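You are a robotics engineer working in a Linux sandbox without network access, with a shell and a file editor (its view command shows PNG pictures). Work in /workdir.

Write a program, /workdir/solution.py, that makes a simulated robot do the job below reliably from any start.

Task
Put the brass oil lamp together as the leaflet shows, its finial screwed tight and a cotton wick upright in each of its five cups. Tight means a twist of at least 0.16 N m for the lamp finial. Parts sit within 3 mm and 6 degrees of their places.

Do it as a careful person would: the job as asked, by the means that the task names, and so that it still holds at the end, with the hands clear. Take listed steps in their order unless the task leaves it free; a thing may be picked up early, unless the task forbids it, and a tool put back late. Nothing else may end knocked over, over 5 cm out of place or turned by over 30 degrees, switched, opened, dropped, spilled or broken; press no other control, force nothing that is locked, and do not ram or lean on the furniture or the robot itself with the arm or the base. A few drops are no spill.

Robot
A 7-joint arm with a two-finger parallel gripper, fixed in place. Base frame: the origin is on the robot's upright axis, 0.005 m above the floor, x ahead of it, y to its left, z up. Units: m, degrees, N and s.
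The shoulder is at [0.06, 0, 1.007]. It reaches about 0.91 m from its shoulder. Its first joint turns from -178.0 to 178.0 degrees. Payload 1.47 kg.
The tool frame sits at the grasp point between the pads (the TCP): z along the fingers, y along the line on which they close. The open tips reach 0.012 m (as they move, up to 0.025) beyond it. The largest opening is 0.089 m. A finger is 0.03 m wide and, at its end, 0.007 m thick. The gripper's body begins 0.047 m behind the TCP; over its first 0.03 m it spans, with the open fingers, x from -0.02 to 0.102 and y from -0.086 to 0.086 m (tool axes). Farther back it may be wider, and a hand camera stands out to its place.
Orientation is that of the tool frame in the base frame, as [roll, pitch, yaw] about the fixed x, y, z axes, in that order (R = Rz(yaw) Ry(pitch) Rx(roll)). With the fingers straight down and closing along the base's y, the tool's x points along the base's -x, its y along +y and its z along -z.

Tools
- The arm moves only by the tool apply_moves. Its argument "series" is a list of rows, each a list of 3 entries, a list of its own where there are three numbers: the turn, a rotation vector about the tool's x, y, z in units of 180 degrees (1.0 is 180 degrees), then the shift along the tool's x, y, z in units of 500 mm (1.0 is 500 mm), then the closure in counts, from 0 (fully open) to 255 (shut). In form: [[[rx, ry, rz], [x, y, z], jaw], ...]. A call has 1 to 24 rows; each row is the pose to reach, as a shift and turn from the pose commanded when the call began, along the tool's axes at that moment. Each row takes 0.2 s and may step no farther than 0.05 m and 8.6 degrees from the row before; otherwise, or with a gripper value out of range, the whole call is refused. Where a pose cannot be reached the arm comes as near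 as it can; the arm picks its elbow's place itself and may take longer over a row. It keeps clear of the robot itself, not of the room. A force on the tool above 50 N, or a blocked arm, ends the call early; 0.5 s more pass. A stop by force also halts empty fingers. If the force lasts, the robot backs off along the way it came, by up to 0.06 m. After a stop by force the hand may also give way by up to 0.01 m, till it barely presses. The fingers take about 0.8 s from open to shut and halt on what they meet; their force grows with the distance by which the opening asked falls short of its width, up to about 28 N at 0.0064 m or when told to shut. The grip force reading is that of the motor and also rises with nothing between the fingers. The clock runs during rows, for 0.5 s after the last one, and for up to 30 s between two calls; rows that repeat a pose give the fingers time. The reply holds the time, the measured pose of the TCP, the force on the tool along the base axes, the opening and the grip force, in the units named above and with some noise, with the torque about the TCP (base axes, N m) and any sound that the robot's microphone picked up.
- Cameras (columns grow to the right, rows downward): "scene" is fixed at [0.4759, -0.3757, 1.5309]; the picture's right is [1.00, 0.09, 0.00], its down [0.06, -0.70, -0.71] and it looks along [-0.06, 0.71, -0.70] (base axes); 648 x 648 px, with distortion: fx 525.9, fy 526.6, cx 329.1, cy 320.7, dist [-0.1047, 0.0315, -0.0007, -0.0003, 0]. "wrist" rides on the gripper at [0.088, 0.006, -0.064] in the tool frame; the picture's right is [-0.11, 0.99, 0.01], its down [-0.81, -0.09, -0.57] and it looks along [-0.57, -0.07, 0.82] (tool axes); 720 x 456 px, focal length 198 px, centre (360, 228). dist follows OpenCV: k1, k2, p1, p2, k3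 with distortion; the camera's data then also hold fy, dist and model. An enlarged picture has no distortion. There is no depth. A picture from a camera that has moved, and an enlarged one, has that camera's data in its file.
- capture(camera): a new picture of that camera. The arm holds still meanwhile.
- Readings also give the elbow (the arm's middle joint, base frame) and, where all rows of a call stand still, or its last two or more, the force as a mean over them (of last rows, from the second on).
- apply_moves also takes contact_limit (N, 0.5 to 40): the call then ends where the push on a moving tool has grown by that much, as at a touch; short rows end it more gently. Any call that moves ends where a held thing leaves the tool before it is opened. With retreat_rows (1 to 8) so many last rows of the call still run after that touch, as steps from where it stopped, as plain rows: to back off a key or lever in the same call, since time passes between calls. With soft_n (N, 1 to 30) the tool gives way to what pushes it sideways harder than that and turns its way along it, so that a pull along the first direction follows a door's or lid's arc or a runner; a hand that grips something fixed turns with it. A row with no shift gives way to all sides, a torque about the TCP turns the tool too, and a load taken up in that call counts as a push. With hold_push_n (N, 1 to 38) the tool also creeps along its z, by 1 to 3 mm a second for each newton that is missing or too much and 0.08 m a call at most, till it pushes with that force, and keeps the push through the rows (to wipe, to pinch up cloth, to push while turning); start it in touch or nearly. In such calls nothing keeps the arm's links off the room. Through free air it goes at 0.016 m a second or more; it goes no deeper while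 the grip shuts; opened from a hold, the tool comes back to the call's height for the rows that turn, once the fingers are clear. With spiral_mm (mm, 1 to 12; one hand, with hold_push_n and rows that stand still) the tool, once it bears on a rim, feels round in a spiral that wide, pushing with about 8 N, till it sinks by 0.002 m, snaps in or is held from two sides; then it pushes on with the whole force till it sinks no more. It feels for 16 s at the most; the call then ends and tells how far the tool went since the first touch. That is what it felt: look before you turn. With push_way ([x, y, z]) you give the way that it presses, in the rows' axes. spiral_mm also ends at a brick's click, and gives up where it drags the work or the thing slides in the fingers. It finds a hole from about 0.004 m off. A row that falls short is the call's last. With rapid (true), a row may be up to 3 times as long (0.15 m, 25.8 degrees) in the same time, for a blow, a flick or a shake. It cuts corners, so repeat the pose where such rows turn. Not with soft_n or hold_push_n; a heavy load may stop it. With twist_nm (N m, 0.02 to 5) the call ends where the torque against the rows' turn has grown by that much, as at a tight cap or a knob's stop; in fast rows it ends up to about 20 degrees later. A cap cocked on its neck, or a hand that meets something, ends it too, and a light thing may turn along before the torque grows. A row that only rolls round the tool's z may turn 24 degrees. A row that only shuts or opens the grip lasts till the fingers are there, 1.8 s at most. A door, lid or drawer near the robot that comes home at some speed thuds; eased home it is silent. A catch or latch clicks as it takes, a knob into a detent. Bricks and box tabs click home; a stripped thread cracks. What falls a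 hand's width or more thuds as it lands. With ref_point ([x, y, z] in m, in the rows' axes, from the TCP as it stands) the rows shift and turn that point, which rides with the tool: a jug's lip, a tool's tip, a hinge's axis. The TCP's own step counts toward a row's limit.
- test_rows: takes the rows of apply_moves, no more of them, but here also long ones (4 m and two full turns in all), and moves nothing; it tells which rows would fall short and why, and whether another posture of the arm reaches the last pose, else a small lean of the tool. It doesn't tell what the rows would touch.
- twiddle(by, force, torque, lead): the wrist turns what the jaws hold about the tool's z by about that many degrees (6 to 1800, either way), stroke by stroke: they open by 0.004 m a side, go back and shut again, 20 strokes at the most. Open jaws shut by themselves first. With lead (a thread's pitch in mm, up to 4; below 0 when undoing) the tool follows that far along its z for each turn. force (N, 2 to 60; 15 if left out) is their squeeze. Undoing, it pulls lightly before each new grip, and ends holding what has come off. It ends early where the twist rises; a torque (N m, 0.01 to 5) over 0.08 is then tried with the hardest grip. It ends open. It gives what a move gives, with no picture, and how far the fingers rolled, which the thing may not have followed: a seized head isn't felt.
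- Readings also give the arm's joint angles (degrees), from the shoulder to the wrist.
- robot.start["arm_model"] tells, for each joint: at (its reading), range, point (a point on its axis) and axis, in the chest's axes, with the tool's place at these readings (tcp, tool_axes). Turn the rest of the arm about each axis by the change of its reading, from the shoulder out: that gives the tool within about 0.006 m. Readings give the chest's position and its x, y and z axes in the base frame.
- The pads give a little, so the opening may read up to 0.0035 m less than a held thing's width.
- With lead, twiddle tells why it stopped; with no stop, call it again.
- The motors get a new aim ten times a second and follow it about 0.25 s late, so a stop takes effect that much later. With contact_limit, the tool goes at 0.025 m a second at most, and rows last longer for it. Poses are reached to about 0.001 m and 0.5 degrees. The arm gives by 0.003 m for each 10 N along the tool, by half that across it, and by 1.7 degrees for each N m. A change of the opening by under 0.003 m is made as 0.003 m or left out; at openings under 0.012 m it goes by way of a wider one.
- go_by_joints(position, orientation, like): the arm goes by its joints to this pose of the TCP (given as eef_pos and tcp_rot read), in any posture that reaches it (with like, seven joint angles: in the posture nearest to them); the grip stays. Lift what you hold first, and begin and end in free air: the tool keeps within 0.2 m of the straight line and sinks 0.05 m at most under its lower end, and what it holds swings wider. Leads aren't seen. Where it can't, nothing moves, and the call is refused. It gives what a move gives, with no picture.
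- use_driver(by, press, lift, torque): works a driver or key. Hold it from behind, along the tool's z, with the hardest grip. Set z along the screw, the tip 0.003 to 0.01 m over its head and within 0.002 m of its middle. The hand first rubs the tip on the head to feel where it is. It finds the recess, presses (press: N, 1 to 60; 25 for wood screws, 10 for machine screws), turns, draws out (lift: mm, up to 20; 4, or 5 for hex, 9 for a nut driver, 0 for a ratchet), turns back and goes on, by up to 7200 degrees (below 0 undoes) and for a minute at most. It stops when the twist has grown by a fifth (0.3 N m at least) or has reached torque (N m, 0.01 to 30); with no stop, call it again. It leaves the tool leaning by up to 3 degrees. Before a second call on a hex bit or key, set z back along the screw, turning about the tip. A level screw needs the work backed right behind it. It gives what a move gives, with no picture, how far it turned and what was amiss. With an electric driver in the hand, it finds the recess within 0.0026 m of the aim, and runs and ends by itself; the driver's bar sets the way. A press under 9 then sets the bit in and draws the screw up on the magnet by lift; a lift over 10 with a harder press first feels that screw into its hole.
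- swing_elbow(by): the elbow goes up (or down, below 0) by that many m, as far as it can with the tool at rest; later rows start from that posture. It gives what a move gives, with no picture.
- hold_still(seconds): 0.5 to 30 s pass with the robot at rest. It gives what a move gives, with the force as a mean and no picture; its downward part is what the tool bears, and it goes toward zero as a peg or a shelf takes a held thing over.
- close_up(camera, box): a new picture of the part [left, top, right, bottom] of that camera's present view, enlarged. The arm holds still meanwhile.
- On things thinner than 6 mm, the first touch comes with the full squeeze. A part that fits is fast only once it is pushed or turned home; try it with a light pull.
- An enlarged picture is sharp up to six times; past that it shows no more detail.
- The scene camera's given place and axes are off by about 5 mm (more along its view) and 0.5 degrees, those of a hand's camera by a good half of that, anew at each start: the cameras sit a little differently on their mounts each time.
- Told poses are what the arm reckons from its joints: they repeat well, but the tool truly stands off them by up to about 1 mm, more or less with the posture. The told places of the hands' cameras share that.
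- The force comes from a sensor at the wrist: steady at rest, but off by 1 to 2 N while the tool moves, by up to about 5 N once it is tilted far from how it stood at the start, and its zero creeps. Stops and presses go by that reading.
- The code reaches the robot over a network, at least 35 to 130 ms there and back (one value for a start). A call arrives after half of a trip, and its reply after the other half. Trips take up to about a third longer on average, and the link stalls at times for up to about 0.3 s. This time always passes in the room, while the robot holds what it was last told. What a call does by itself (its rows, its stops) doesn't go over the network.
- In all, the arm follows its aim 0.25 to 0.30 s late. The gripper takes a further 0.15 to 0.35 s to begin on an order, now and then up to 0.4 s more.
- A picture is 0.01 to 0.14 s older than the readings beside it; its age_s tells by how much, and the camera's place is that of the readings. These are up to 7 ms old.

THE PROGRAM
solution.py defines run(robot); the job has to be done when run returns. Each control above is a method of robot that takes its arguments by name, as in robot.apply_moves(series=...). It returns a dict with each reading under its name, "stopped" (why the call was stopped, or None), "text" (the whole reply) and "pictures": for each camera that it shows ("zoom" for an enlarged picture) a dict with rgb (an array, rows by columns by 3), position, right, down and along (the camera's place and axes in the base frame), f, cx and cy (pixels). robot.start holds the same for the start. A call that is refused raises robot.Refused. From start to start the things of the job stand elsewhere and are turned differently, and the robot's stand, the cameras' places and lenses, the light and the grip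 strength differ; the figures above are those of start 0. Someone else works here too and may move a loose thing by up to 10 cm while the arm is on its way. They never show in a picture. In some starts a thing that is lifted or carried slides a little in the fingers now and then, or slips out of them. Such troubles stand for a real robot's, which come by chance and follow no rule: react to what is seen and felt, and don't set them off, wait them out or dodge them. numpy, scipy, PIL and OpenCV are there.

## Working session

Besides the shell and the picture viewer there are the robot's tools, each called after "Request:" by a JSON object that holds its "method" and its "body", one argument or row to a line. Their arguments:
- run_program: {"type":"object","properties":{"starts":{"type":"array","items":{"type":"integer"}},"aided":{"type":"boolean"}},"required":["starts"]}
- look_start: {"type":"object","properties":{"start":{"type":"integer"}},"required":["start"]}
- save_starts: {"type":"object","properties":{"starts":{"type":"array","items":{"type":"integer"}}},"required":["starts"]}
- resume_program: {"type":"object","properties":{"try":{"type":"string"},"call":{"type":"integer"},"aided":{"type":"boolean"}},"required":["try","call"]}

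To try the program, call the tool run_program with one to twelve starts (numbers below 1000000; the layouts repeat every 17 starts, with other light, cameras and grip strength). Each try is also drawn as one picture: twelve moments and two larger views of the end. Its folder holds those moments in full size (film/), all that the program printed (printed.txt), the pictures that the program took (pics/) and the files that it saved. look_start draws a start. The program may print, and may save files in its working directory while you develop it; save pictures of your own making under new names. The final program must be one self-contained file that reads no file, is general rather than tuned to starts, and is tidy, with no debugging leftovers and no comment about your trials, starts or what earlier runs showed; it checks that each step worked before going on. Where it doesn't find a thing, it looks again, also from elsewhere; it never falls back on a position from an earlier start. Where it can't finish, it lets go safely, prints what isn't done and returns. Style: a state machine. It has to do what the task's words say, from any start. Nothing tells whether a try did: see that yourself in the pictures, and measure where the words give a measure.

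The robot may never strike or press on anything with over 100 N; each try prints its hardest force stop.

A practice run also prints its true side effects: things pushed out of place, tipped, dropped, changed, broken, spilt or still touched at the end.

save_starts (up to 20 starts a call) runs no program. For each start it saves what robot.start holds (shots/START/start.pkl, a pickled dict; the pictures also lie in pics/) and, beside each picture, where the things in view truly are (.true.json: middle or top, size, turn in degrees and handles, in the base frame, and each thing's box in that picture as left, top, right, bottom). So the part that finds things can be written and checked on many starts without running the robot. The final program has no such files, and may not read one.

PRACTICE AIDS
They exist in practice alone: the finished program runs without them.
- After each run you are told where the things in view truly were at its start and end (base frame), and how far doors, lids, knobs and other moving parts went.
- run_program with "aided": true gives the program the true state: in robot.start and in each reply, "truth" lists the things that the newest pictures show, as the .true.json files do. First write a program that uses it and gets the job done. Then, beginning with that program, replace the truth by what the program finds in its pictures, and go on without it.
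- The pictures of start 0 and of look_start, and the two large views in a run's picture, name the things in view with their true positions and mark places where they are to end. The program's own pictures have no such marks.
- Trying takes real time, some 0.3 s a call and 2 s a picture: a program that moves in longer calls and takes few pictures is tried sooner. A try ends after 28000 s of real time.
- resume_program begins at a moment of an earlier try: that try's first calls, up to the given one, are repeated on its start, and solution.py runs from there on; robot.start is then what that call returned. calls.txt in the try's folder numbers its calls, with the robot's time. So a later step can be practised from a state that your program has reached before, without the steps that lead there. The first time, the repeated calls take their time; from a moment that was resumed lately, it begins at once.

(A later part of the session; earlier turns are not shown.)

```bash
cd /workdir && cat src/a_head.py src/b_shapes.py src/c_view.py
```

```text
"""Assembles the brass oil lamp: stem parts, oil dish, finial and five wicks.

Every part is a body of revolution, so its pose is measured by fitting its outline to the
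edges in enlarged pictures of the hand camera. Grips are chosen by testing a model of the
hand against all that was seen. A state machine (class Job) takes the parts one by one.
Lengths are in metres and angles in radians unless a name or comment says otherwise.
"""
import copy
import itertools
from collections import Counter
from dataclasses import dataclass, field, replace
from functools import cached_property, lru_cache

import cv2
import numpy as np
from scipy import ndimage
from scipy.linalg import block_diag
from scipy.optimize import linear_sum_assignment
from scipy.spatial import ConvexHull, KDTree
from scipy.spatial.transform import Rotation

MM = 0.001
DEG = np.pi / 180
UP = np.array([0.0, 0.0, 1.0])
LEVEL = np.array([1.0, 1.0, 0.0])


# ---------------------------------------------------------------- geometry

def norm(v):
    return np.linalg.norm(v, axis=-1)


def dot(a, b):
    return (a * b).sum(-1)


def unit(v):
    v = np.asarray(v, float)
    return v / np.maximum(norm(v), 1e-12)[..., None]


def turn(rotation_vector):
    return cv2.Rodrigues(np.asarray(rotation_vector, float))[0]


def turn_vector(matrix):
    return Rotation.from_matrix(matrix).as_rotvec()


def angle_between(a, b):
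    return float(np.arccos(np.clip(unit(a) @ unit(b), -1, 1)))


def heading(azimuth):
    return np.array([np.cos(azimuth), np.sin(azimuth), 0.0])


def swing(a, b):
    """The shortest rotation that takes direction a to direction b."""
    pivot = np.cross(a, b)
    if norm(pivot) < 1e-9:
        pivot = np.cross(a, np.roll(a, 1) + [0.3, 0.5, 0.0])
    return turn(unit(pivot) * angle_between(a, b))


def spread(counts):
    """For so many samples on each element: the element's index and the share along it."""
    index = np.repeat(np.arange(len(counts)), counts)
    return index, (np.arange(len(index)) - (np.cumsum(counts) - counts)[index] + 0.5) / counts[index]


def ring(centre, radius):
    return np.array([centre + radius * heading(azimuth) for azimuth in np.arange(0, 360, 30) * DEG])


def tool_axes(azimuth, lean):
    """Fingers down, camera toward azimuth; a positive lean then raises the camera."""
    x = heading(azimuth)
    return np.column_stack([x, np.cross(-UP, x), -UP]) @ turn([0, lean, 0])


@dataclass(frozen=True, eq=False)
class Pose:
    p: np.ndarray
    R: np.ndarray = field(default_factory=lambda: np.eye(3))

    def __matmul__(self, other):
        return Pose(self.p + self.R @ other.p, self.R @ other.R)

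    def inverse(self):
        return Pose(-self.R.T @ self.p, self.R.T)

    def out(self, points):
        return np.asarray(points) @ self.R.T + self.p

    def into(self, points):
        return (np.asarray(points) - self.p) @ self.R

    def shifted(self, shift):
        return Pose(self.p + shift, self.R)

    def turned(self, matrix, about):
        return Pose(about + matrix @ (self.p - about), matrix @ self.R)

    def at_height(self, z):
        return Pose(np.array([self.p[0], self.p[1], z]), self.R)

    def toward(self, other, share):
        return Pose(self.p + share * (other.p - self.p),
                    self.R @ turn(share * turn_vector(self.R.T @ other.R)))


# ---------------------------------------------------------------- shapes of the parts and the hand

class Lathe:
    """A body of revolution; its profile is a counter-clockwise list of (radius, height) in mm."""

    def __init__(self, profile, offset=(0, 0, 0)):
        self.offset = np.array(offset, float) * MM
        self.corner = np.array(profile, float) * MM
        step = np.roll(self.corner, -1, 0) - self.corner
        self.length = norm(step)
        self.along = unit(step)
        self.normal = self.along[:, ::-1] * [1, -1]
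        before = np.roll(self.along, 1, 0)
        self.bend = np.arctan2(before[:, 0] * self.along[:, 1] - before[:, 1] * self.along[:, 0],
                               (before * self.along).sum(1))

    def placed(self, offset):
        lathe = copy.copy(self)
        lathe.offset = offset
        return lathe

    def _spun(self, profile_points, angles):
        r, z = profile_points.T
        return np.column_stack([r * np.cos(angles), r * np.sin(angles), z])

    def edges(self, eye, spacing):
        """Points, tangents and outward normals of the rims and flanks that could show from eye."""
        eye = eye - self.offset
        reach, bearing = np.hypot(eye[0], eye[1]), np.arctan2(eye[1], eye[0])
        swell = self.normal[:, 0] * reach
        level = self.normal[:, 1] * eye[2] - (self.normal * self.corner).sum(1)

        radii = self.corner[:, 0]
        i, share = spread(np.maximum(2 * np.pi * radii / spacing, np.minimum(radii * 8 / MM, 28)).astype(int))
        angle = 2 * np.pi * share
        after = swell[i] * np.cos(angle) + level[i]
        before = swell[i - 1] * np.cos(angle) + level[i - 1]
        keep = (((after * before < 0) & (self.bend[i] > 0))
                | ((after > 0) & (before > 0) & (abs(self.bend[i]) > 38 * DEG)))
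        i, angle, after, before = i[keep], angle[keep] + bearing, after[keep], before[keep]
        blend = unit(self.normal[i] * abs(before)[:, None] + self.normal[i - 1] * abs(after)[:, None])
        rims = (self._spun(self.corner[i], angle),
                np.column_stack([-np.sin(angle), np.cos(angle), 0 * angle]), self._spun(blend, angle))

        grazed = (swell > abs(level)) * np.round(self.length / spacing).astype(int)
        i, share = spread(grazed)
        angle = np.arccos(-level[i] / swell[i])
        on_flank = self.corner[i] + self.along[i] * (share * self.length[i])[:, None]
        flanks = [tuple(self._spun(v, bearing + side * angle) for v in (on_flank, self.along[i], self.normal[i]))
                  for side in (1, -1)]
        points, tangents, normals = (np.vstack(v) for v in zip(rims, *flanks))
        return points + self.offset, tangents, normals

    def crossings(self, points, rays):
        """Whether each ray meets the body ahead of its point, and whether behind it."""
        p, d = (points - self.offset)[:, :, None], rays[:, :, None]
        nr, nz = self.normal.T
        dd = d[:, 0] ** 2 + d[:, 1] ** 2
        pd = p[:, 0] * d[:, 0] + p[:, 1] * d[:, 1]
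        pp = p[:, 0] ** 2 + p[:, 1] ** 2
        k, m = (self.normal * self.corner).sum(1) - nz * p[:, 2], nz * d[:, 2]
        square = nr ** 2 * (pd ** 2 - dd * pp) + 2 * pd * k * m + dd * k ** 2 + pp * m ** 2
        root = nr * np.sqrt(np.maximum(square, 0))
        ahead = behind = False
        for side in (1, -1):
            t = (side * root - nr ** 2 * pd - k * m) / (nr ** 2 * dd - m ** 2 + 1e-15)
            r = np.sqrt(np.maximum(pp + 2 * pd * t + dd * t * t, 0)) - self.corner[:, 0]
            z = p[:, 2] + t * d[:, 2] - self.corner[:, 1]
            run = r * self.along[:, 0] + z * self.along[:, 1]
            hit = (run >= 0) & (run <= self.length) & (abs(r * nr + z * nz) < 1e-6)
            ahead, behind = ahead | (hit & (t > 0)).any(1), behind | (hit & (t < 0)).any(1)
        return ahead, behind

    def cloud(self, spacing):
        i, share = spread(np.floor(self.length / spacing).astype(int))
        rings = np.vstack([self.corner, self.corner[i] + self.along[i] * (share * self.length[i])[:, None]])
        i, share = spread(np.ceil(2 * np.pi * rings[:, 0] / spacing).astype(int))
        return self._spun(rings[i], 2 * np.pi * share) + self.offset


@dataclass(eq=False)
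class Shape:
    """A kind of part at its nominal size, standing on the origin."""
    name: str
    lathes: list
    bands: tuple = ()          # where the pads may take it: (lowest, highest, diameter) in mm
    tilts: tuple = (0,)        # degrees from upright at which it is likely to rest
    odd_tilts: tuple = tuple(range(18, 181, 18))
    lying: float = 90          # its tilt when it lies on its side
    reversible: bool = False   # alike at both ends
    roughness: float = 0.3 * MM
    pale: bool = False

    @cached_property
    def cloud(self):
        return np.vstack([lathe.cloud(3 * MM) for lathe in self.lathes])

    @cached_property
    def height(self):
        return self.cloud[:, 2].max()

    @cached_property
    def silhouette(self):
        """Heights, closely spaced, and the greatest radius of the main body at each."""
        heights = np.arange(0.25 * MM, self.height, 0.5 * MM)
        (r0, z0), (r1, z1) = self.lathes[0].corner.T, np.roll(self.lathes[0].corner, 1, 0).T
        share = (heights[:, None] - z0) / (z1 - z0 + 1e-12)
        return np.array([heights, np.where((share >= 0) & (share <= 1), r0 + share * (r1 - r0), 0).max(1)])

    @cached_property
    def radius(self):
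        return norm(self.cloud[:, :2]).max()

    @cached_property
    def extent(self):
        return norm(self.cloud - UP * self.height / 2).max()


def bored(outside):
    height = outside[-1][1]
    return Lathe([(4.5, 0.8), (5.3, 0), *outside, (5.3, height), (4.5, height - 0.8)])


SEAT_HEIGHT = 30.5 * MM        # top of the foot's dome
ROD_RADIUS = 4 * MM
CUP_CIRCLE = 56.8 * MM
CUP_FLOOR = 13 * MM
CUP_RIM = 19.5 * MM
CUP_PLACES = np.array([CUP_CIRCLE * heading(k * 72 * DEG) for k in range(5)])

FOOT = Shape("foot", [Lathe([(0, 0), (74, 0), (86.1, 13), (82.7, 15), (72.2, 5), (54, 5), (51, 14.5), (40, 24),
                             (28, 30.5), (3.9, 30.5), (3.9, 225.5), (3, 228), (0, 228)])])
BELL = Shape("bell", [bored([(28, 0), (28, 9), (22, 14), (15, 24), (13, 34)])], ((0, 9, 56),), lying=121)
WIDE = Shape("wide collar", [bored([(15, 0), (26, 3), (26, 12), (15, 15)])], ((3, 12, 52),), reversible=True)
VASE = Shape("vase", [bored([(14, 0), (20, 7.5), (21.8, 16.6), (19.4, 26.8), (12, 42), (11, 55)])],
             ((43, 55, 23), (13, 20, 43.2)), lying=105)
NARROW = Shape("narrow collar", [bored([(12, 0), (18, 3), (18, 12), (12, 15)])], ((3, 12, 36),), reversible=True)
NECK = Shape("neck", [bored([(14, 0), (14, 4), (9.4, 9), (9.4, 21), (14, 26), (14, 30)])],
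             ((0, 30, 28),), reversible=True)
DISH = Shape("oil dish",
             [bored([(22, 0), (38, 6), (47.1, 18.4), (44.8, 20), (36, 10), (16.8, 5), (10, 9.5), (10, 36)])]
             + [Lathe([(0, 8), (9, 8), (13.1, 12), (13.1, 19.5), (10.1, 19.5), (9.7, 13), (0, 13)], place / MM)
                for place in CUP_PLACES], ((16, 36, 20),), odd_tilts=(15,))
FINIAL = Shape("finial", [Lathe([(0, 14), (4.2, 14), (4.2, 0.8), (5, 0), (10.8, 0), (10.8, 4.2), (14.2, 7.9),
                                 (14.05, 19), (6.7, 23.8), (9.9, 30.5), (9.3, 34.3), (3.7, 43), (0.8, 52), (0, 52)])],
               ((8, 19, 28.5),), (0, 85, 105), (20, 40, 55, 70, 125))
WICK = Shape("wick", [Lathe([(0, 0), (6.2, 0), (7.6, 3.2), (8, 7.4), (7.5, 13.2), (3, 18.2), (1.7, 23), (0.9, 29),
                             (0, 29)])], ((3, 13.2, 15.5),), (0, 100), (), 97, roughness=0.55 * MM, pale=True)
STEM = (BELL, WIDE, VASE, NARROW, NECK)


@dataclass(frozen=True, eq=False)
class Thing:
    shape: Shape
    pose: Pose
    scale: float
    support: float = 0.0       # share of its outline that the pictures confirmed

    @property
    def axis(self):
        return self.pose.R[:, 2]

    @property
    def height(self):
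        return self.shape.height * self.scale

    @property
    def extent(self):
        return self.shape.extent * self.scale

    @property
    def radius(self):
        return self.shape.radius * self.scale

    @property
    def roughness(self):
        return self.shape.roughness

    @property
    def pale(self):
        return self.shape.pale

    @property
    def middle(self):
        return self.pose.p + self.axis * self.height / 2

    @property
    def top(self):
        return self.pose.p + self.axis * self.height

    @property
    def tilt(self):
        return angle_between(self.axis, UP)

    @cached_property
    def cloud(self):
        return self.pose.out(self.shape.cloud * self.scale)

    def at(self, pose):
        return replace(self, pose=pose)

    def flipped(self):
        return self.at(self.pose.turned(turn(self.pose.R[:, 0] * np.pi), self.middle))

    def resting(self, place, tilt=0.0, azimuth=0.0):
        """The same thing with its middle over place and its lowest point at the height of place."""
        posed = self.at(Pose(place, turn(UP * azimuth) @ turn([0, tilt, 0])))
        shift = place - [*posed.middle[:2], posed.cloud[:, 2].min()]
        return self.at(posed.pose.shifted(shift))

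    def crossings(self, points, rays):
        points, rays = self.pose.into(points) / self.scale, rays @ self.pose.R
        return np.any([lathe.crossings(points, rays) for lathe in self.shape.lathes], 0)

    def edges(self, eye, spacing):
        """Its edges in sight from eye: points, outward directions across the line of sight,
        and which of the points lie on the silhouette."""
        local_eye = self.pose.into(eye) / self.scale
        points, tangents, normals = (np.vstack(v) for v in zip(
            *(lathe.edges(local_eye, spacing) for lathe in self.shape.lathes)))
        points, normals = self.pose.out(points * self.scale), normals @ self.pose.R.T
        rays = unit(eye - points)
        across = unit(np.cross(tangents @ self.pose.R.T, rays))
        across *= np.where((across * normals).sum(1) < 0, -1, 1)[:, None]
        hidden, backed = self.crossings(points + 0.1 * MM * normals, rays)
        return points[~hidden], across[~hidden], ~backed[~hidden]

    def swelling(self, points, across):
        """How far edge points move across as it grows."""
        return dot(points - self.middle, across)[:, None]

    def grown(self, growth):
        return replace(self, pose=self.pose.shifted(-self.axis * self.height / 2 * growth[0]),
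                       scale=self.scale * (1 + growth[0]))


@dataclass(frozen=True, eq=False)
class Slab:
    """A flat rectangle: the top of a board, or the leaflet. It is fitted to pictures like a Thing."""
    pose: Pose
    half: np.ndarray
    ruling: tuple = ()         # printed lines as (x, y, x, y), in shares of half
    pale: bool = False
    support: float = 0.0
    roughness = 1.2 * MM
    RIM = ((-1, -1, 1, -1), (1, -1, 1, 1), (1, 1, -1, 1), (-1, 1, -1, -1))

    @property
    def middle(self):
        return self.pose.p

    @property
    def radius(self):
        return norm(self.half)

    def points(self, shares):
        return self.pose.p + (np.asarray(shares) * self.half) @ self.pose.R[:, :2].T

    @property
    def corners(self):
        return self.points(np.array(self.RIM)[:, :2])

    @cached_property
    def cloud(self):
        grid = np.meshgrid(*(np.linspace(-1, 1, int(h / (2 * MM)) + 2) for h in self.half))
        return self.points(np.dstack(grid).reshape(-1, 2))

    def at(self, pose):
        return replace(self, pose=pose)

    def inset(self, points):
        return (self.half - abs(self.pose.into(points)[..., :2])).min(-1)

    def crossings(self, points, rays):
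        run = -self.pose.into(points)[:, 2] / (rays @ self.pose.R[:, 2] + 1e-12)
        hit = self.inset(points + run[:, None] * rays) > 0
        return hit & (run > 0), hit & (run < 0)

    def edges(self, eye, spacing):
        ends = self.points(np.reshape(self.RIM + self.ruling, (-1, 2, 2)))
        lines = ends[:, 1] - ends[:, 0]
        i, share = spread((norm(lines) / spacing).astype(int))
        points = ends[i, 0] + share[:, None] * lines[i]
        return points, unit(np.cross(lines[i], eye - points)), i < len(self.RIM)

    def swelling(self, points, across):
        return (self.pose.into(points) * (across @ self.pose.R))[:, :2]

    def grown(self, growth):
        return replace(self, half=self.half * (1 + growth))


FULL_OPENING = 0.0888
PAD_HALF_WIDTH = 15.5 * MM


def fingertip(opening):
    """How far the fingertips reach beyond the TCP; the fingers swing on 55 mm links."""
    return np.sqrt(0.055 ** 2 - (opening / 2 - 0.0089) ** 2) - 0.030


class Hand:
    """The hand at a given opening, as boxes in the tool frame; the two pads come first."""

    def __init__(self, opening):
        gap, tip = opening / 2 / MM, fingertip(opening) / MM
        finger = [((-15.5, gap, tip - 41), (15.5, gap + 7, tip)),
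                  ((-9, gap + 6, tip - 41), (9, gap + 15, tip - 7)),
                  ((-15, gap, tip - 62), (15, gap + 26, tip - 37)),
                  ((-8, gap + 15, -88), (8, max(gap + 43, 62), tip - 55))]
        spans = [np.array(span) * [1, side, 1] for span in finger for side in (1, -1)]
        spans += [np.array(span) for span in (((-24, -58, -85), (30, 58, -47)),
                                              ((-38, -58, -250), (38, 58, -85)),
                                              ((-57, -24, -121), (-30, 24, -82)))]
        self.boxes = [(Pose(span.mean(0) * MM), abs(span[1] - span[0]) / 2 * MM) for span in spans]
        slant = turn([0, -33 * DEG, 0])
        self.boxes += [(Pose(np.array([58, 0, -107]) * MM, slant), np.array([30, 8, 6]) * MM),
                       (Pose(np.array([92.5, 0, -82]) * MM, slant), np.array([14, 16, 14]) * MM)]

    @staticmethod
    def _skin(boxes, spacing):
        clouds = []
        for pose, half in boxes:
            grid = np.stack(np.meshgrid(*(np.linspace(-1, 1, int(2 * h / spacing) + 2) for h in half)), -1)
            clouds.append(pose.out(grid[abs(grid).max(-1) == 1] * half))
        return np.vstack(clouds)

    @cached_property
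    def fingers(self):
        return np.vstack([self._skin(self.boxes[:4], 8 * MM), self._skin(self.boxes[4:6], 12 * MM)])

    @cached_property
    def body(self):
        return np.vstack([self._skin(self.boxes[9:10], 24 * MM), self._skin(self.boxes[6:9] + self.boxes[10:], 15 * MM)])

    def hides(self, points, eye):
        """Which points (tool frame) the fingers or the body hide from eye."""
        hidden = np.zeros(len(points), bool)
        for pose, half in self.boxes[:9]:
            start, ray = pose.into(eye), points - eye + 1e-12
            a, b = (-half - start) / ray, (half - start) / ray
            enter, leave = np.minimum(a, b).max(1), np.maximum(a, b).min(1)
            hidden |= (enter < leave) & (enter < 1) & (leave > 0)
        return hidden


# ---------------------------------------------------------------- pictures

@dataclass(frozen=True, eq=False)
class View:
    """A picture with its camera; tool, opening and held (in the tool frame) are set for the hand camera only."""
    rgb: np.ndarray
    pose: Pose
    focal: np.ndarray
    centre: np.ndarray
    tool: Pose = None
    opening: float = FULL_OPENING
    held: Thing = None
    valid: np.ndarray = None
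    WAYS = 8                   # directions into which edges are sorted

    @staticmethod
    def of(picture):
        axes = np.column_stack([picture[k] for k in ("right", "down", "along")])
        pose = Pose(np.array(picture["position"], float), Rotation.from_matrix(axes).as_matrix())
        view = View(np.asarray(picture["rgb"], np.uint8), pose,
                    np.array([picture["f"], picture.get("fy") or picture["f"]], float),
                    np.array([picture["cx"], picture["cy"]], float) - 0.5)
        if picture.get("dist") is None:
            return view
        return replace(view, rgb=cv2.undistort(view.rgb, view.lens_matrix, np.array(picture["dist"], float)))

    @property
    def size(self):
        return np.array(self.rgb.shape[1::-1])

    @property
    def lens_matrix(self):
        return np.array([[self.focal[0], 0, self.centre[0]], [0, self.focal[1], self.centre[1]], [0, 0, 1]])

    def project(self, points):
        local = self.pose.into(points)
        return local[..., :2] / np.maximum(local[..., 2:], 1e-4) * self.focal + self.centre

    def rays(self, pixels):
        flat = (np.asarray(pixels, float) - self.centre) / self.focal
        return unit(np.concatenate([flat, np.ones_like(flat[..., :1])], -1)) @ self.pose.R.T

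    def on_level(self, pixels, z):
        rays = self.rays(pixels)
        return self.pose.p + rays * (z - self.pose.p[2]) / np.minimum(rays[..., 2:], -1e-3)

    def shows(self, points):
        pixels = self.project(points)
        inside = ((pixels > 2) & (pixels < self.size - 3)).all(1)
        if self.valid is not None:
            inside &= sample(self.valid, pixels[None])[0] > 254
        if self.tool is not None:
            inside &= ~Hand(self.opening).hides(self.tool.into(points), self.tool.into(self.pose.p))
        if self.held is not None:
            inside &= ~self.held.at(self.tool @ self.held.pose).crossings(points, unit(self.pose.p - points))[0]
        return inside

    def from_tool(self):
        """The same view in the tool frame, for measuring what the hand holds."""
        return replace(self, pose=self.tool.inverse() @ self.pose, tool=Pose(np.zeros(3)), held=None)

    def cropped(self, middle, half):
        """The part of the picture within so many pixels of middle. Large pictures are worked on part by part."""
        low, high = np.clip([middle - half, middle + half], [[0], [16]], [self.size - 16, self.size]).astype(int)
        window = np.s_[low[1]:high[1], low[0]:high[0]]
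        return replace(self, rgb=self.rgb[window], centre=self.centre - low,
                       valid=None if self.valid is None else self.valid[window])

    def around(self, point, radius):
        return self.cropped(self.project(point), radius * self.focal / self.pose.into(point)[2])

    def halved(self):
        return replace(self, rgb=cv2.pyrDown(self.rgb), focal=self.focal / 2, centre=self.centre / 2,
                       valid=None if self.valid is None else cv2.pyrDown(self.valid))

    @cached_property
    def gradients(self):
        """Slopes of brightness and of two colour contrasts along columns and rows, in units of their noise."""
        light = cv2.GaussianBlur((self.rgb / np.float32(255)) ** 1.7, (0, 0), 1.0)
        level = cv2.GaussianBlur(light, (0, 0), 5.0) + 0.07
        mix = np.float32([[1 / 3, 1 / 3, 1 / 3], [0.5, 0.5, -1], [1, -1, 0]])
        gx, gy = (cv2.transform(cv2.Sobel(light, cv2.CV_32F, *order, scale=1 / 8) / level, mix)
                  for order in ((1, 0), (0, 1)))
        gx, gy = gx - shading(gx), gy - shading(gy)
        slopes = np.hypot(gx, gy)
        slopes = slopes[self.valid > 0] if self.valid is not None and self.valid.any() else slopes.reshape(-1, 3)
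        noise = np.median(slopes[::3], 0) + np.float32(0.0012)
        return gx / noise, gy / noise

    @cached_property
    def warmth(self):
        """From 0 where the picture is pale like cotton or paper to 1 where it is like brass or wood."""
        red, _, blue = cv2.split(cv2.blur(self.rgb, (3, 3)).astype(np.float32))
        return np.clip(((red - blue) / (red + blue + 8) - 0.14 + 0.003 * np.maximum(red - 210, 0)) / 0.1, 0, 1)

    @cached_property
    def _edge_maps(self):
        maps = []
        for way in np.arange(self.WAYS, dtype=np.float32) * np.float32(np.pi / self.WAYS):
            strength, share = edge_evidence(*self.gradients, np.cos(way), np.sin(way))
            beside = np.round(1.2 * np.array([np.sin(way), np.cos(way)])).astype(int)
            crest = strength >= np.maximum(np.roll(strength, beside, (0, 1)), np.roll(strength, -beside, (0, 1)))
            maps.append((255 * share * crest).astype(np.uint8))
        return {-1: np.dstack(maps)}

    def edge_maps(self, tolerance):
        """For each pixel and direction, how clear an edge there is within so many pixels (0 to 255)."""
        if tolerance not in self._edge_maps:
            near, far = (cv2.dilate(self._edge_maps[-1], disc(2 * k + 1)) for k in ((tolerance + 1) // 2, tolerance + 1))
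            self._edge_maps[tolerance] = np.pad((near // 2 + far // 2)[1:-1, 1:-1], ((1, 1), (1, 1), (0, 0)))
        return self._edge_maps[tolerance]

    def cells(self, points, shifts):
        """The flat index of the pixel on which each point falls after each shift."""
        x, y, z = (np.add.outer(shift, point, dtype=np.float32) for shift, point in zip(
            self.lens_matrix @ self.pose.R.T @ shifts.T, self.lens_matrix @ self.pose.into(points).T))
        z = np.maximum(z, 1e-3)
        column, row = (np.clip(v / z + 0.5, 0, int(size) - 1).astype(np.int32) for v, size in zip((x, y), self.size))
        return row * int(self.size[0]) + column


def stitched(tiles, camera, size):
    """One picture of that size for the camera, from overlapping ones that were taken at its place."""
    size = tuple(int(side) for side in size)
    rgb, valid, gains = np.zeros(size[::-1] + (3,), np.float32), np.zeros(size[::-1], np.uint8), []
    for tile in tiles:
        warp = camera.lens_matrix @ camera.pose.R.T @ tile.pose.R @ np.linalg.inv(tile.lens_matrix)
        covered = cv2.warpPerspective(np.full(tile.rgb.shape[:2], 255, np.uint8), warp, size) == 255
        part = cv2.warpPerspective(cv2.GaussianBlur(tile.rgb.astype(np.float32), (0, 0), 0.6), warp, size)
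        shared = covered & (valid > 0)
        gains.append(np.median((rgb[shared] + 1) / (part[shared] + 1), 0) if shared.any() else np.ones(3))
        rgb[covered], valid[covered] = part[covered] * gains[-1], 255
    return replace(camera, rgb=cv2.convertScaleAbs(rgb / np.percentile(gains, 75, 0)), valid=valid)


def shading(slopes):
    """The part of a picture's slopes that comes from soft shadows rather than from edges."""
    coarse = cv2.medianBlur(cv2.resize(slopes, None, fx=1 / 3, fy=1 / 3, interpolation=cv2.INTER_AREA), 5)
    return cv2.resize(coarse, slopes.shape[1::-1])


def edge_evidence(gx, gy, nx, ny):
    """How strong an edge the slopes gx, gy show across the normal nx, ny, and the same as a share from 0 to 1."""
    strength, stray = (np.sqrt(np.einsum("...i,...i", v, v)) for v in (gx * nx + gy * ny, gy * nx - gx * ny))
    aligned = np.maximum(strength - 1.5 * stray, 0) ** 2
    return strength, aligned / (aligned + 9)


def sample(image, pixels, border=cv2.BORDER_REPLICATE):
    pixels = np.clip(pixels, -1e4, 1e4).astype(np.float32)
    if pixels.size == 0:
        return np.zeros(pixels.shape[:2] + image.shape[2:], image.dtype)
    return cv2.remap(image, pixels[..., 0], pixels[..., 1], cv2.INTER_LINEAR, borderMode=border)


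def disc(diameter):
    return cv2.getStructuringElement(cv2.MORPH_ELLIPSE, (diameter, diameter))
```

```bash
cd /workdir && cat src/d_fit.py src/e_arm.py
```

```text
# ---------------------------------------------------------------- fitting outlines to pictures

def measure_edges(thing, view, reach, hidden_by=(), slip=0.0):
    """Outline points, their outward directions, how far out the picture's edge lies, and how sure that is."""
    pixel = norm(thing.middle - view.pose.p) / view.focal[0]
    spacing = max(1.0 * MM, min(thing.radius / 25, 5 * pixel))
    points, across, outer = thing.edges(view.pose.p, spacing)
    shown = view.shows(points)
    for other in hidden_by:
        shown &= ~other.crossings(points, unit(view.pose.p - points))[0]
    worth = np.where(outer, 1.0, 0.5)
    points, across, worth, whole = points[shown], across[shown], worth[shown], worth.sum(keepdims=True)
    step = 0.7 * pixel
    count = int(1.8 * reach / step) + 3
    offsets = np.arange(-count, count + 1) * step
    pixels = view.project(points[:, None] + slip + across[:, None] * offsets[:, None])
    normals = unit(pixels[:, -1] - pixels[:, 0]).T[..., None, None]
    strength, share = edge_evidence(*(sample(g, pixels) for g in view.gradients), *normals)
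    left, middle, right = strength[:, :-2], strength[:, 1:-1], strength[:, 2:]
    peaks = ((middle > left) & (middle >= right)) * share[:, 1:-1]
    rank = peaks * middle ** 0.3 * np.exp(-0.5 * (offsets[1:-1] / reach) ** 2)
    best = np.arange(len(points)), rank.argmax(1)
    curve = np.minimum(left[best] - 2 * middle[best] + right[best], -1e-6)
    found = offsets[1:-1][best[1]] + step * np.clip(0.5 * (left[best] - right[best]) / curve, -1, 1)
    return points, across, found, peaks[best], worth, whole


def robust_step(jacobian, found, weight, reach, leeway, drift):
    """The change of the unknowns that best explains the found offsets, outliers aside."""
    step = np.zeros(len(leeway))
    for _ in range(5):
        trust = weight / (1 + ((found - jacobian @ step) / (0.4 * reach)) ** 2) ** 2 / (1.5 * MM) ** 2
        step = np.linalg.solve((jacobian.T * trust) @ jacobian + np.diag(leeway ** -2.0),
                               jacobian.T @ (trust * found) - drift / leeway ** 2)
    return step


def pose_jacobian(thing, points, across):
    return np.hstack([across, np.cross(points - thing.middle, across), thing.swelling(points, across)])


def stepped(thing, step):
    return thing.at(thing.pose.turned(turn(step[3:6]), thing.middle).shifted(step[:3])).grown(step[6:])


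def fit(thing, views, reach=2.5 * MM, shift=20 * MM, tilt=30 * DEG, size=0.0, hidden_by=(), slack=0.002, in_sight=0.0):
    """Moves a thing onto its edges. shift, tilt and size say how far it may plausibly be off, slack by
    what angle the views may disagree, and in_sight what share of it has to show for full support."""
    drift, finest, slips = 0.0, thing.roughness, np.zeros((len(views), 3))
    slack = np.repeat([slack * norm(thing.middle - view.pose.p) * (len(views) > 1) for view in views], 3)
    for reach in np.geomspace(reach, 2 * finest, 5).tolist() + [2 * finest]:
        edges = [measure_edges(thing, view, reach, hidden_by, slip) for view, slip in zip(views, slips)]
        points, across, found, sure, worth, whole = (np.concatenate(v) for v in zip(*edges))
        if len(points) < 15:
            return replace(thing, support=0.0)
        jacobian = pose_jacobian(thing, points, across)
        leeway = np.full(jacobian.shape[1], size)
        leeway[:3], leeway[3:6] = shift, tilt
        jacobian = np.hstack([jacobian, block_diag(*(edge[1] for edge in edges))])
        step = robust_step(jacobian, found, sure * worth, reach, np.append(leeway, slack) + 1e-7, drift)
        thing, slips, drift = stepped(thing, step[:len(leeway)]), slips + step[len(leeway):].reshape(-1, 3), drift + step
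    agreed = sure * np.exp(-0.5 * ((found - jacobian @ step) / finest) ** 2)
    return replace(thing, support=float(agreed @ worth / max(worth.sum(), in_sight * whole.sum())))


def sweep(thing, views, span, step, lifts=(0.0,), apart_from=()):
    """Shifts a thing over a level grid to where its outline and colour agree best with the pictures."""
    ticks = np.arange(-span, span + step / 2, step)
    shifts = np.stack(np.meshgrid(ticks, ticks, lifts), -1).reshape(-1, 3)
    body, outline, warmth = thing.cloud[::len(thing.cloud) // 17], 0.0, 0.0
    for view in views:
        points, across, outer = thing.edges(view.pose.p, thing.radius / 5)
        normals = view.project(points + MM * across) - view.project(points)
        way = np.round(np.arctan2(normals[:, 1], normals[:, 0]) / np.pi * View.WAYS).astype(np.int32) % View.WAYS
        worth = np.where(outer, 1.0, 0.5).astype(np.float32)
        maps = view.edge_maps(round(0.6 * step * view.focal[0] / norm(thing.middle - view.pose.p)))
        outline += maps.ravel()[view.cells(points, shifts) * View.WAYS + way] @ worth / worth.sum() / 255 / len(views)
        warmth += view.warmth.ravel()[view.cells(body, shifts)].mean(1) / len(views)
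    score = outline * np.minimum(1.3 * (1 - warmth if thing.pale else warmth), 1)
    for other in apart_from:
        score *= norm((thing.middle + shifts - other.middle)[:, :2]) > 11 * MM
    return replace(thing, pose=thing.pose.shifted(shifts[score.argmax()]), support=float(score.max()))


def likeliest(things, count=None):
    ranked = sorted(things, key=lambda thing: -thing.support)
    return ranked[0] if count is None else ranked[:count]


def fit_mount(sightings):
    """From one upright thing, fitted apart at several viewpoints, finds its place and size together with
    the error in the hand camera's told place. sightings holds a (thing, views) pair for each viewpoint."""
    marks = []
    for seen, views in sightings:
        points, across, found, sure, worth, _ = (np.concatenate(v) for v in zip(
            *(measure_edges(seen, view, 0.8 * MM) for view in views)))
        camera = views[0].pose
        marks.append((camera, Pose(seen.pose.p, swing(UP, seen.axis)).into(points) / seen.scale,
                      camera.into(points + across * found[:, None]), across @ camera.R,
                      sure * worth * np.exp(-0.5 * (found / (0.6 * MM)) ** 2)))
    mount, arm = [3 * MM, 3 * MM, 6 * MM] + [0.3 * DEG] * 3, [0.4 * MM] * 3 + [0.05 * DEG] * 3
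    leeway = np.array([0.1, 0.1, 0.1, 1e-5, 1e-5, 1e-5, 0.1] + mount + arm * len(marks))
    thing, drift = sightings[0][0].at(Pose(sightings[0][0].pose.p)), np.zeros(len(leeway))
    for _ in range(3):
        blocks = []
        for (told, on_thing, in_camera, across, weight), error in zip(marks, drift[7:13] + drift[13:].reshape(-1, 6)):
            camera, points = told @ Pose(error[:3], turn(error[3:])), thing.pose.out(on_thing * thing.scale)
            by_camera = -np.hstack([across, np.cross(camera.into(points), across)])
            across = across @ camera.R.T
            blocks.append((np.hstack([pose_jacobian(thing, points, across), by_camera]), by_camera,
                           dot(camera.out(in_camera) - points, across), weight))
        common, own, found, weight = zip(*blocks)
        step = robust_step(np.hstack([np.vstack(common), block_diag(*own)]), np.concatenate(found),
                           np.concatenate(weight), 1.0, leeway, drift)
        thing, drift = stepped(thing, step[:7]), drift + step
    return thing, Pose(drift[7:10], turn(drift[10:13]))


# ---------------------------------------------------------------- the arm

class Setback(Exception):
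    """A step did not work out; the job looks again and retries."""


class Refusal(Setback):
    """The robot turned a call down and didn't move."""


def pose_of(reading):
    return Pose(np.array(reading["eef_pos"], float),
                Rotation.from_euler("xyz", reading["tcp_rot"], degrees=True).as_matrix())


class Kinematics:
    """The arm's model, solved with the elbow kept up."""

    def __init__(self, start):
        model, chest = start["arm_model"], np.array(start["chest position"])
        self.zero = np.radians(model["at"])
        self.points, self.axes = np.array(model["point"]) + chest, unit(model["axis"])
        self.tool = Pose(np.array(model["tcp"]) + chest, pose_of(start).R)
        tool, points = self.forward(np.zeros(7))
        self.shoulder = points[1]
        self.upper_arm, self.forearm = points[3] - points[1], points[5] - points[3]
        self.wrist = tool.into(points[5])

    def bearing(self, point):
        return np.arctan2(point[..., 1] - self.shoulder[1], point[..., 0] - self.shoulder[0])

    def reach(self, point):
        return norm((point - self.shoulder)[..., :2])

    def drawn_in(self, tool):
        """The pose, shifted level toward the shoulder as far as the arm's length makes it necessary."""
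        shifts = np.outer(np.arange(0, 0.2, 0.004), -heading(self.bearing(tool.p)))
        shoulder = tool.into(self.shoulder - shifts)
        span = np.hypot(norm(shoulder[:, :2]) - abs(self.wrist[0]), shoulder[:, 2] - self.wrist[2])
        return tool.shifted(shifts[np.argmax(span < 0.98 * (norm(self.upper_arm) + norm(self.forearm)))])

    def forward(self, joints):
        """The tool's pose and a point on each joint's axis."""
        R, shift, points = np.eye(3), np.zeros(3), []
        for point, axis, angle in zip(self.points, self.axes, joints - self.zero):
            points.append(R @ point + shift)
            R = R @ turn(axis * angle)
            shift = points[-1] - R @ point
        return Pose(shift, R) @ self.tool, np.array(points)

    def postures(self, poses, near=None):
        """For each pose of the tool: joint angles, their strain (infinite if out of reach) and points
        along wrist and forearm. It takes the most relaxed posture, or the one closest to near."""
        p = np.array([pose.p for pose in poses])[:, None]
        x, y, z = np.array([pose.R for pose in poses]).transpose(2, 0, 1)[:, :, None]
        j7 = np.radians(np.arange(-165.5, 166, 3))[:, None]
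        hinge = -np.sin(j7) * x - np.cos(j7) * y
        wrist = p + self.wrist[2] * z + self.wrist[0] * (np.cos(j7) * x - np.sin(j7) * y)
        a, b, c = norm(self.upper_arm), norm(self.forearm), norm(wrist - self.shoulder)
        slope = np.arctan2(self.reach(wrist), wrist[..., 2] - self.shoulder[2])
        j1 = self.bearing(wrist)
        j2 = slope - np.arccos(np.clip((a * a + c * c - b * b) / (2 * a * c), -1, 1))
        pitch = slope + np.arccos(np.clip((b * b + c * c - a * a) / (2 * b * c), -1, 1))
        j2, pitch = j2 - np.arctan2(*self.upper_arm[::2]), pitch - np.arctan2(*self.forearm[::2])
        along = np.dstack([np.sin(pitch) * np.cos(j1), np.sin(pitch) * np.sin(j1), np.cos(pitch)])
        level = np.dstack([-np.sin(j1), np.cos(j1), 0 * j1])
        j5 = np.arctan2(dot(np.cross(level, hinge), along), dot(level, hinge))
        j6 = np.arctan2(dot(np.cross(along, z), hinge), dot(along, z))
        joints = np.dstack([j1, j2, 0 * j1, pitch - j2, j5, j6, 0 * j1 + j7.T])
        skew = dot(along, hinge)
        solved = np.pad(skew[:, 1:] * skew[:, :-1] <= 0, ((0, 0), (0, 1)))
        strain = np.where(solved, self.strain(joints), np.inf)
        rank = strain if near is None else norm(joints - np.reshape(near, (-1, 1, 7))) + 1e-3 * strain
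        best = np.arange(len(p)), rank.argmin(1)
        wrist, hinge, along = wrist[best], hinge[best], along[best]
        links = [wrist + side * hinge for side in (-0.035, 0.035)] + [wrist - k * 0.06 * along for k in range(5)]
        return joints[best], strain[best], np.stack(links, 1)

    @staticmethod
    def strain(joints):
        """Grows as the wrist nears its limits or the arm is stretched out or folded up."""
        j1, j2, _, j4, j5, j6, j7 = np.moveaxis(np.degrees(joints), -1, 0)
        allowed = (abs(j1) < 165) & (abs(j2) < 105) & (j4 > 38) & (j4 < 165) & (abs(j5) < 160) & (j6 > -80) & (j6 < 150)
        wrist = (j5 / 120) ** 4 + np.exp(-(j6 / 20) ** 2) + 1.5 * (j6 < 0) + (j7 / 135) ** 6
        arm = (np.maximum([(60 - j4) / 20, (j4 - 140) / 12, (-30 - j2) / 12], 0) ** 2).sum(0)
        return np.where(allowed, wrist + arm, np.inf)


class Arm:
    """Moves the robot to poses in the base frame and takes pictures."""

    def __init__(self, robot):
        self.robot, self.reading = robot, robot.start
        self.model = Kinematics(robot.start)
        self.aim, self.jaw = self.pose, 0
        self.held = None           # the thing in the fingers, in the tool frame
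        self.lens = View.of(robot.start["pictures"]["wrist"])
        self.told_mount = self.pose.inverse() @ self.lens.pose
        self.mount_error = Pose(np.zeros(3))

    @property
    def pose(self):
        return pose_of(self.reading)

    @property
    def joints(self):
        return np.radians(self.reading["joint angles"])

    @property
    def opening(self):
        return self.reading["opening"]

    @property
    def mount(self):
        return self.told_mount @ self.mount_error

    def call(self, control, **arguments):
        try:
            reply = getattr(self.robot, control)(**arguments)
        except self.robot.Refused as refusal:
            raise Refusal(f"{control} was refused: {refusal}") from refusal
        if "eef_pos" in reply:
            self.reading = {**self.reading, **reply}
        if reply.get("stopped"):
            self.aim = self.pose
            if "left the tool" in reply["stopped"]:
                self.held = None
                raise Setback("a part slipped out of the fingers")
        return reply

    def rows(self, poses):
        steps = [self.aim.inverse() @ pose for pose in poses]
        return [[(turn_vector(step.R) / np.pi).tolist(), (step.p / 0.5).tolist(), self.jaw] for step in steps]

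    def follow(self, poses, **options):
        """Runs through the poses, one a row. Returns False if a touch ended the move."""
        for row in range(0, len(poses), 24):
            batch = poses[row:row + 24]
            reply = self.call("apply_moves", series=self.rows(batch), **options)
            if reply["stopped"]:
                return False
            if "out of reach" in reply["text"]:
                self.aim = self.pose
                raise Setback("a pose is out of reach")
            self.aim = batch[-1]
        return True

    @staticmethod
    def paced(path, speed):
        """The rows that run along a path of poses at that speed."""
        rows = np.cumsum([0] + [max(norm(b.p - a.p) / (0.2 * speed), norm(turn_vector(a.R.T @ b.R)) / (8 * DEG), 1e-6)
                                for a, b in zip(path, path[1:])])
        marks = np.interp(np.linspace(0, rows[-1], int(rows[-1]) + 2)[1:-1], rows, np.arange(len(path)))
        return [path[int(mark)].toward(path[int(mark) + 1], mark % 1) for mark in marks] + [path[-1]]

    def move(self, *path, speed=0.2):
        if not self.follow(self.paced([self.aim, *path], speed) + [path[-1]]):
            raise Setback(f"a move ended early: {self.reading['stopped']}")

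    def feel(self, goal, force, speed=0.025):
        """Moves slowly toward goal; returns False if it touched something first."""
        return self.follow(self.paced([self.aim, goal], speed), contact_limit=force)

    def swing_to(self, goal, joints):
        reply = self.call("go_by_joints", position=goal.p.tolist(), like=np.degrees(joints).tolist(),
                          orientation=Rotation.from_matrix(goal.R).as_euler("xyz", degrees=True).tolist())
        if reply["stopped"]:
            raise Setback("the arm met something")
        self.aim = goal

    def set_opening(self, opening):
        self.jaw = int(np.clip(round(255 * (1 - opening / FULL_OPENING)), 0, 255))
        self.follow([self.aim])

    def rest(self):
        """Waits for a moment; returns the mean force on the tool."""
        reply = self.call("hold_still", seconds=0.5)
        return np.array(reply.get("mean force", reply["contact_force"]))

    def hand_view(self, picture):
        view = View.of(picture)
        return replace(view, pose=view.pose @ self.mount_error, tool=view.pose @ self.told_mount.inverse(),
                       opening=self.opening, held=self.held)

    def wide_view(self):
        return self.hand_view(self.call("capture", camera="wrist")["pictures"]["wrist"])

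    def enlarged(self, middle, zoom):
        half = self.lens.size / 2 / zoom
        middle = np.clip(middle, half, self.lens.size - half)
        box = np.concatenate([middle - half, middle + half]).round().astype(int).tolist()
        return self.hand_view(self.call("close_up", camera="wrist", box=box)["pictures"]["zoom"])

    def photograph(self, points, margin, least_zoom=1.3):
        """An enlarged hand picture of the points and a margin round them, pieced together if need be."""
        lens = replace(self.lens, pose=self.pose @ self.mount)
        around = unit([step for step in itertools.product((-1, 0, 1), repeat=3) if any(step)])
        pixels = lens.project((np.reshape(points, (-1, 1, 3)) + margin * around).reshape(-1, 3))
        low, high = np.clip([pixels.min(0), pixels.max(0)], 0, lens.size)
        span = np.maximum(high - low, 1)
        counts = np.ceil(span * least_zoom / lens.size).astype(int)
        zoom = min(6, 0.95 * (counts * lens.size / span).min())
        tiles = [self.enlarged(low + span * np.add(cell, 0.5) / counts, zoom) for cell in np.ndindex(*counts)]
        if len(tiles) == 1:
            return tiles[0]
        zoom = min(zoom, 4)
        return stitched(tiles, replace(tiles[0], focal=lens.focal * zoom, centre=(lens.centre - low) * zoom), span * zoom)

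    def viewpoint(self, eye, target, azimuth=None):
        """The tool's pose that puts the camera at eye with the target clear of the fingers."""
        azimuth = self.model.bearing(eye) if azimuth is None else azimuth
        sight = target - eye
        R = tool_axes(azimuth, 17 * DEG + np.arctan2(sight @ heading(azimuth), -sight[2]))
        return Pose(eye - R @ self.mount.p, R)
```

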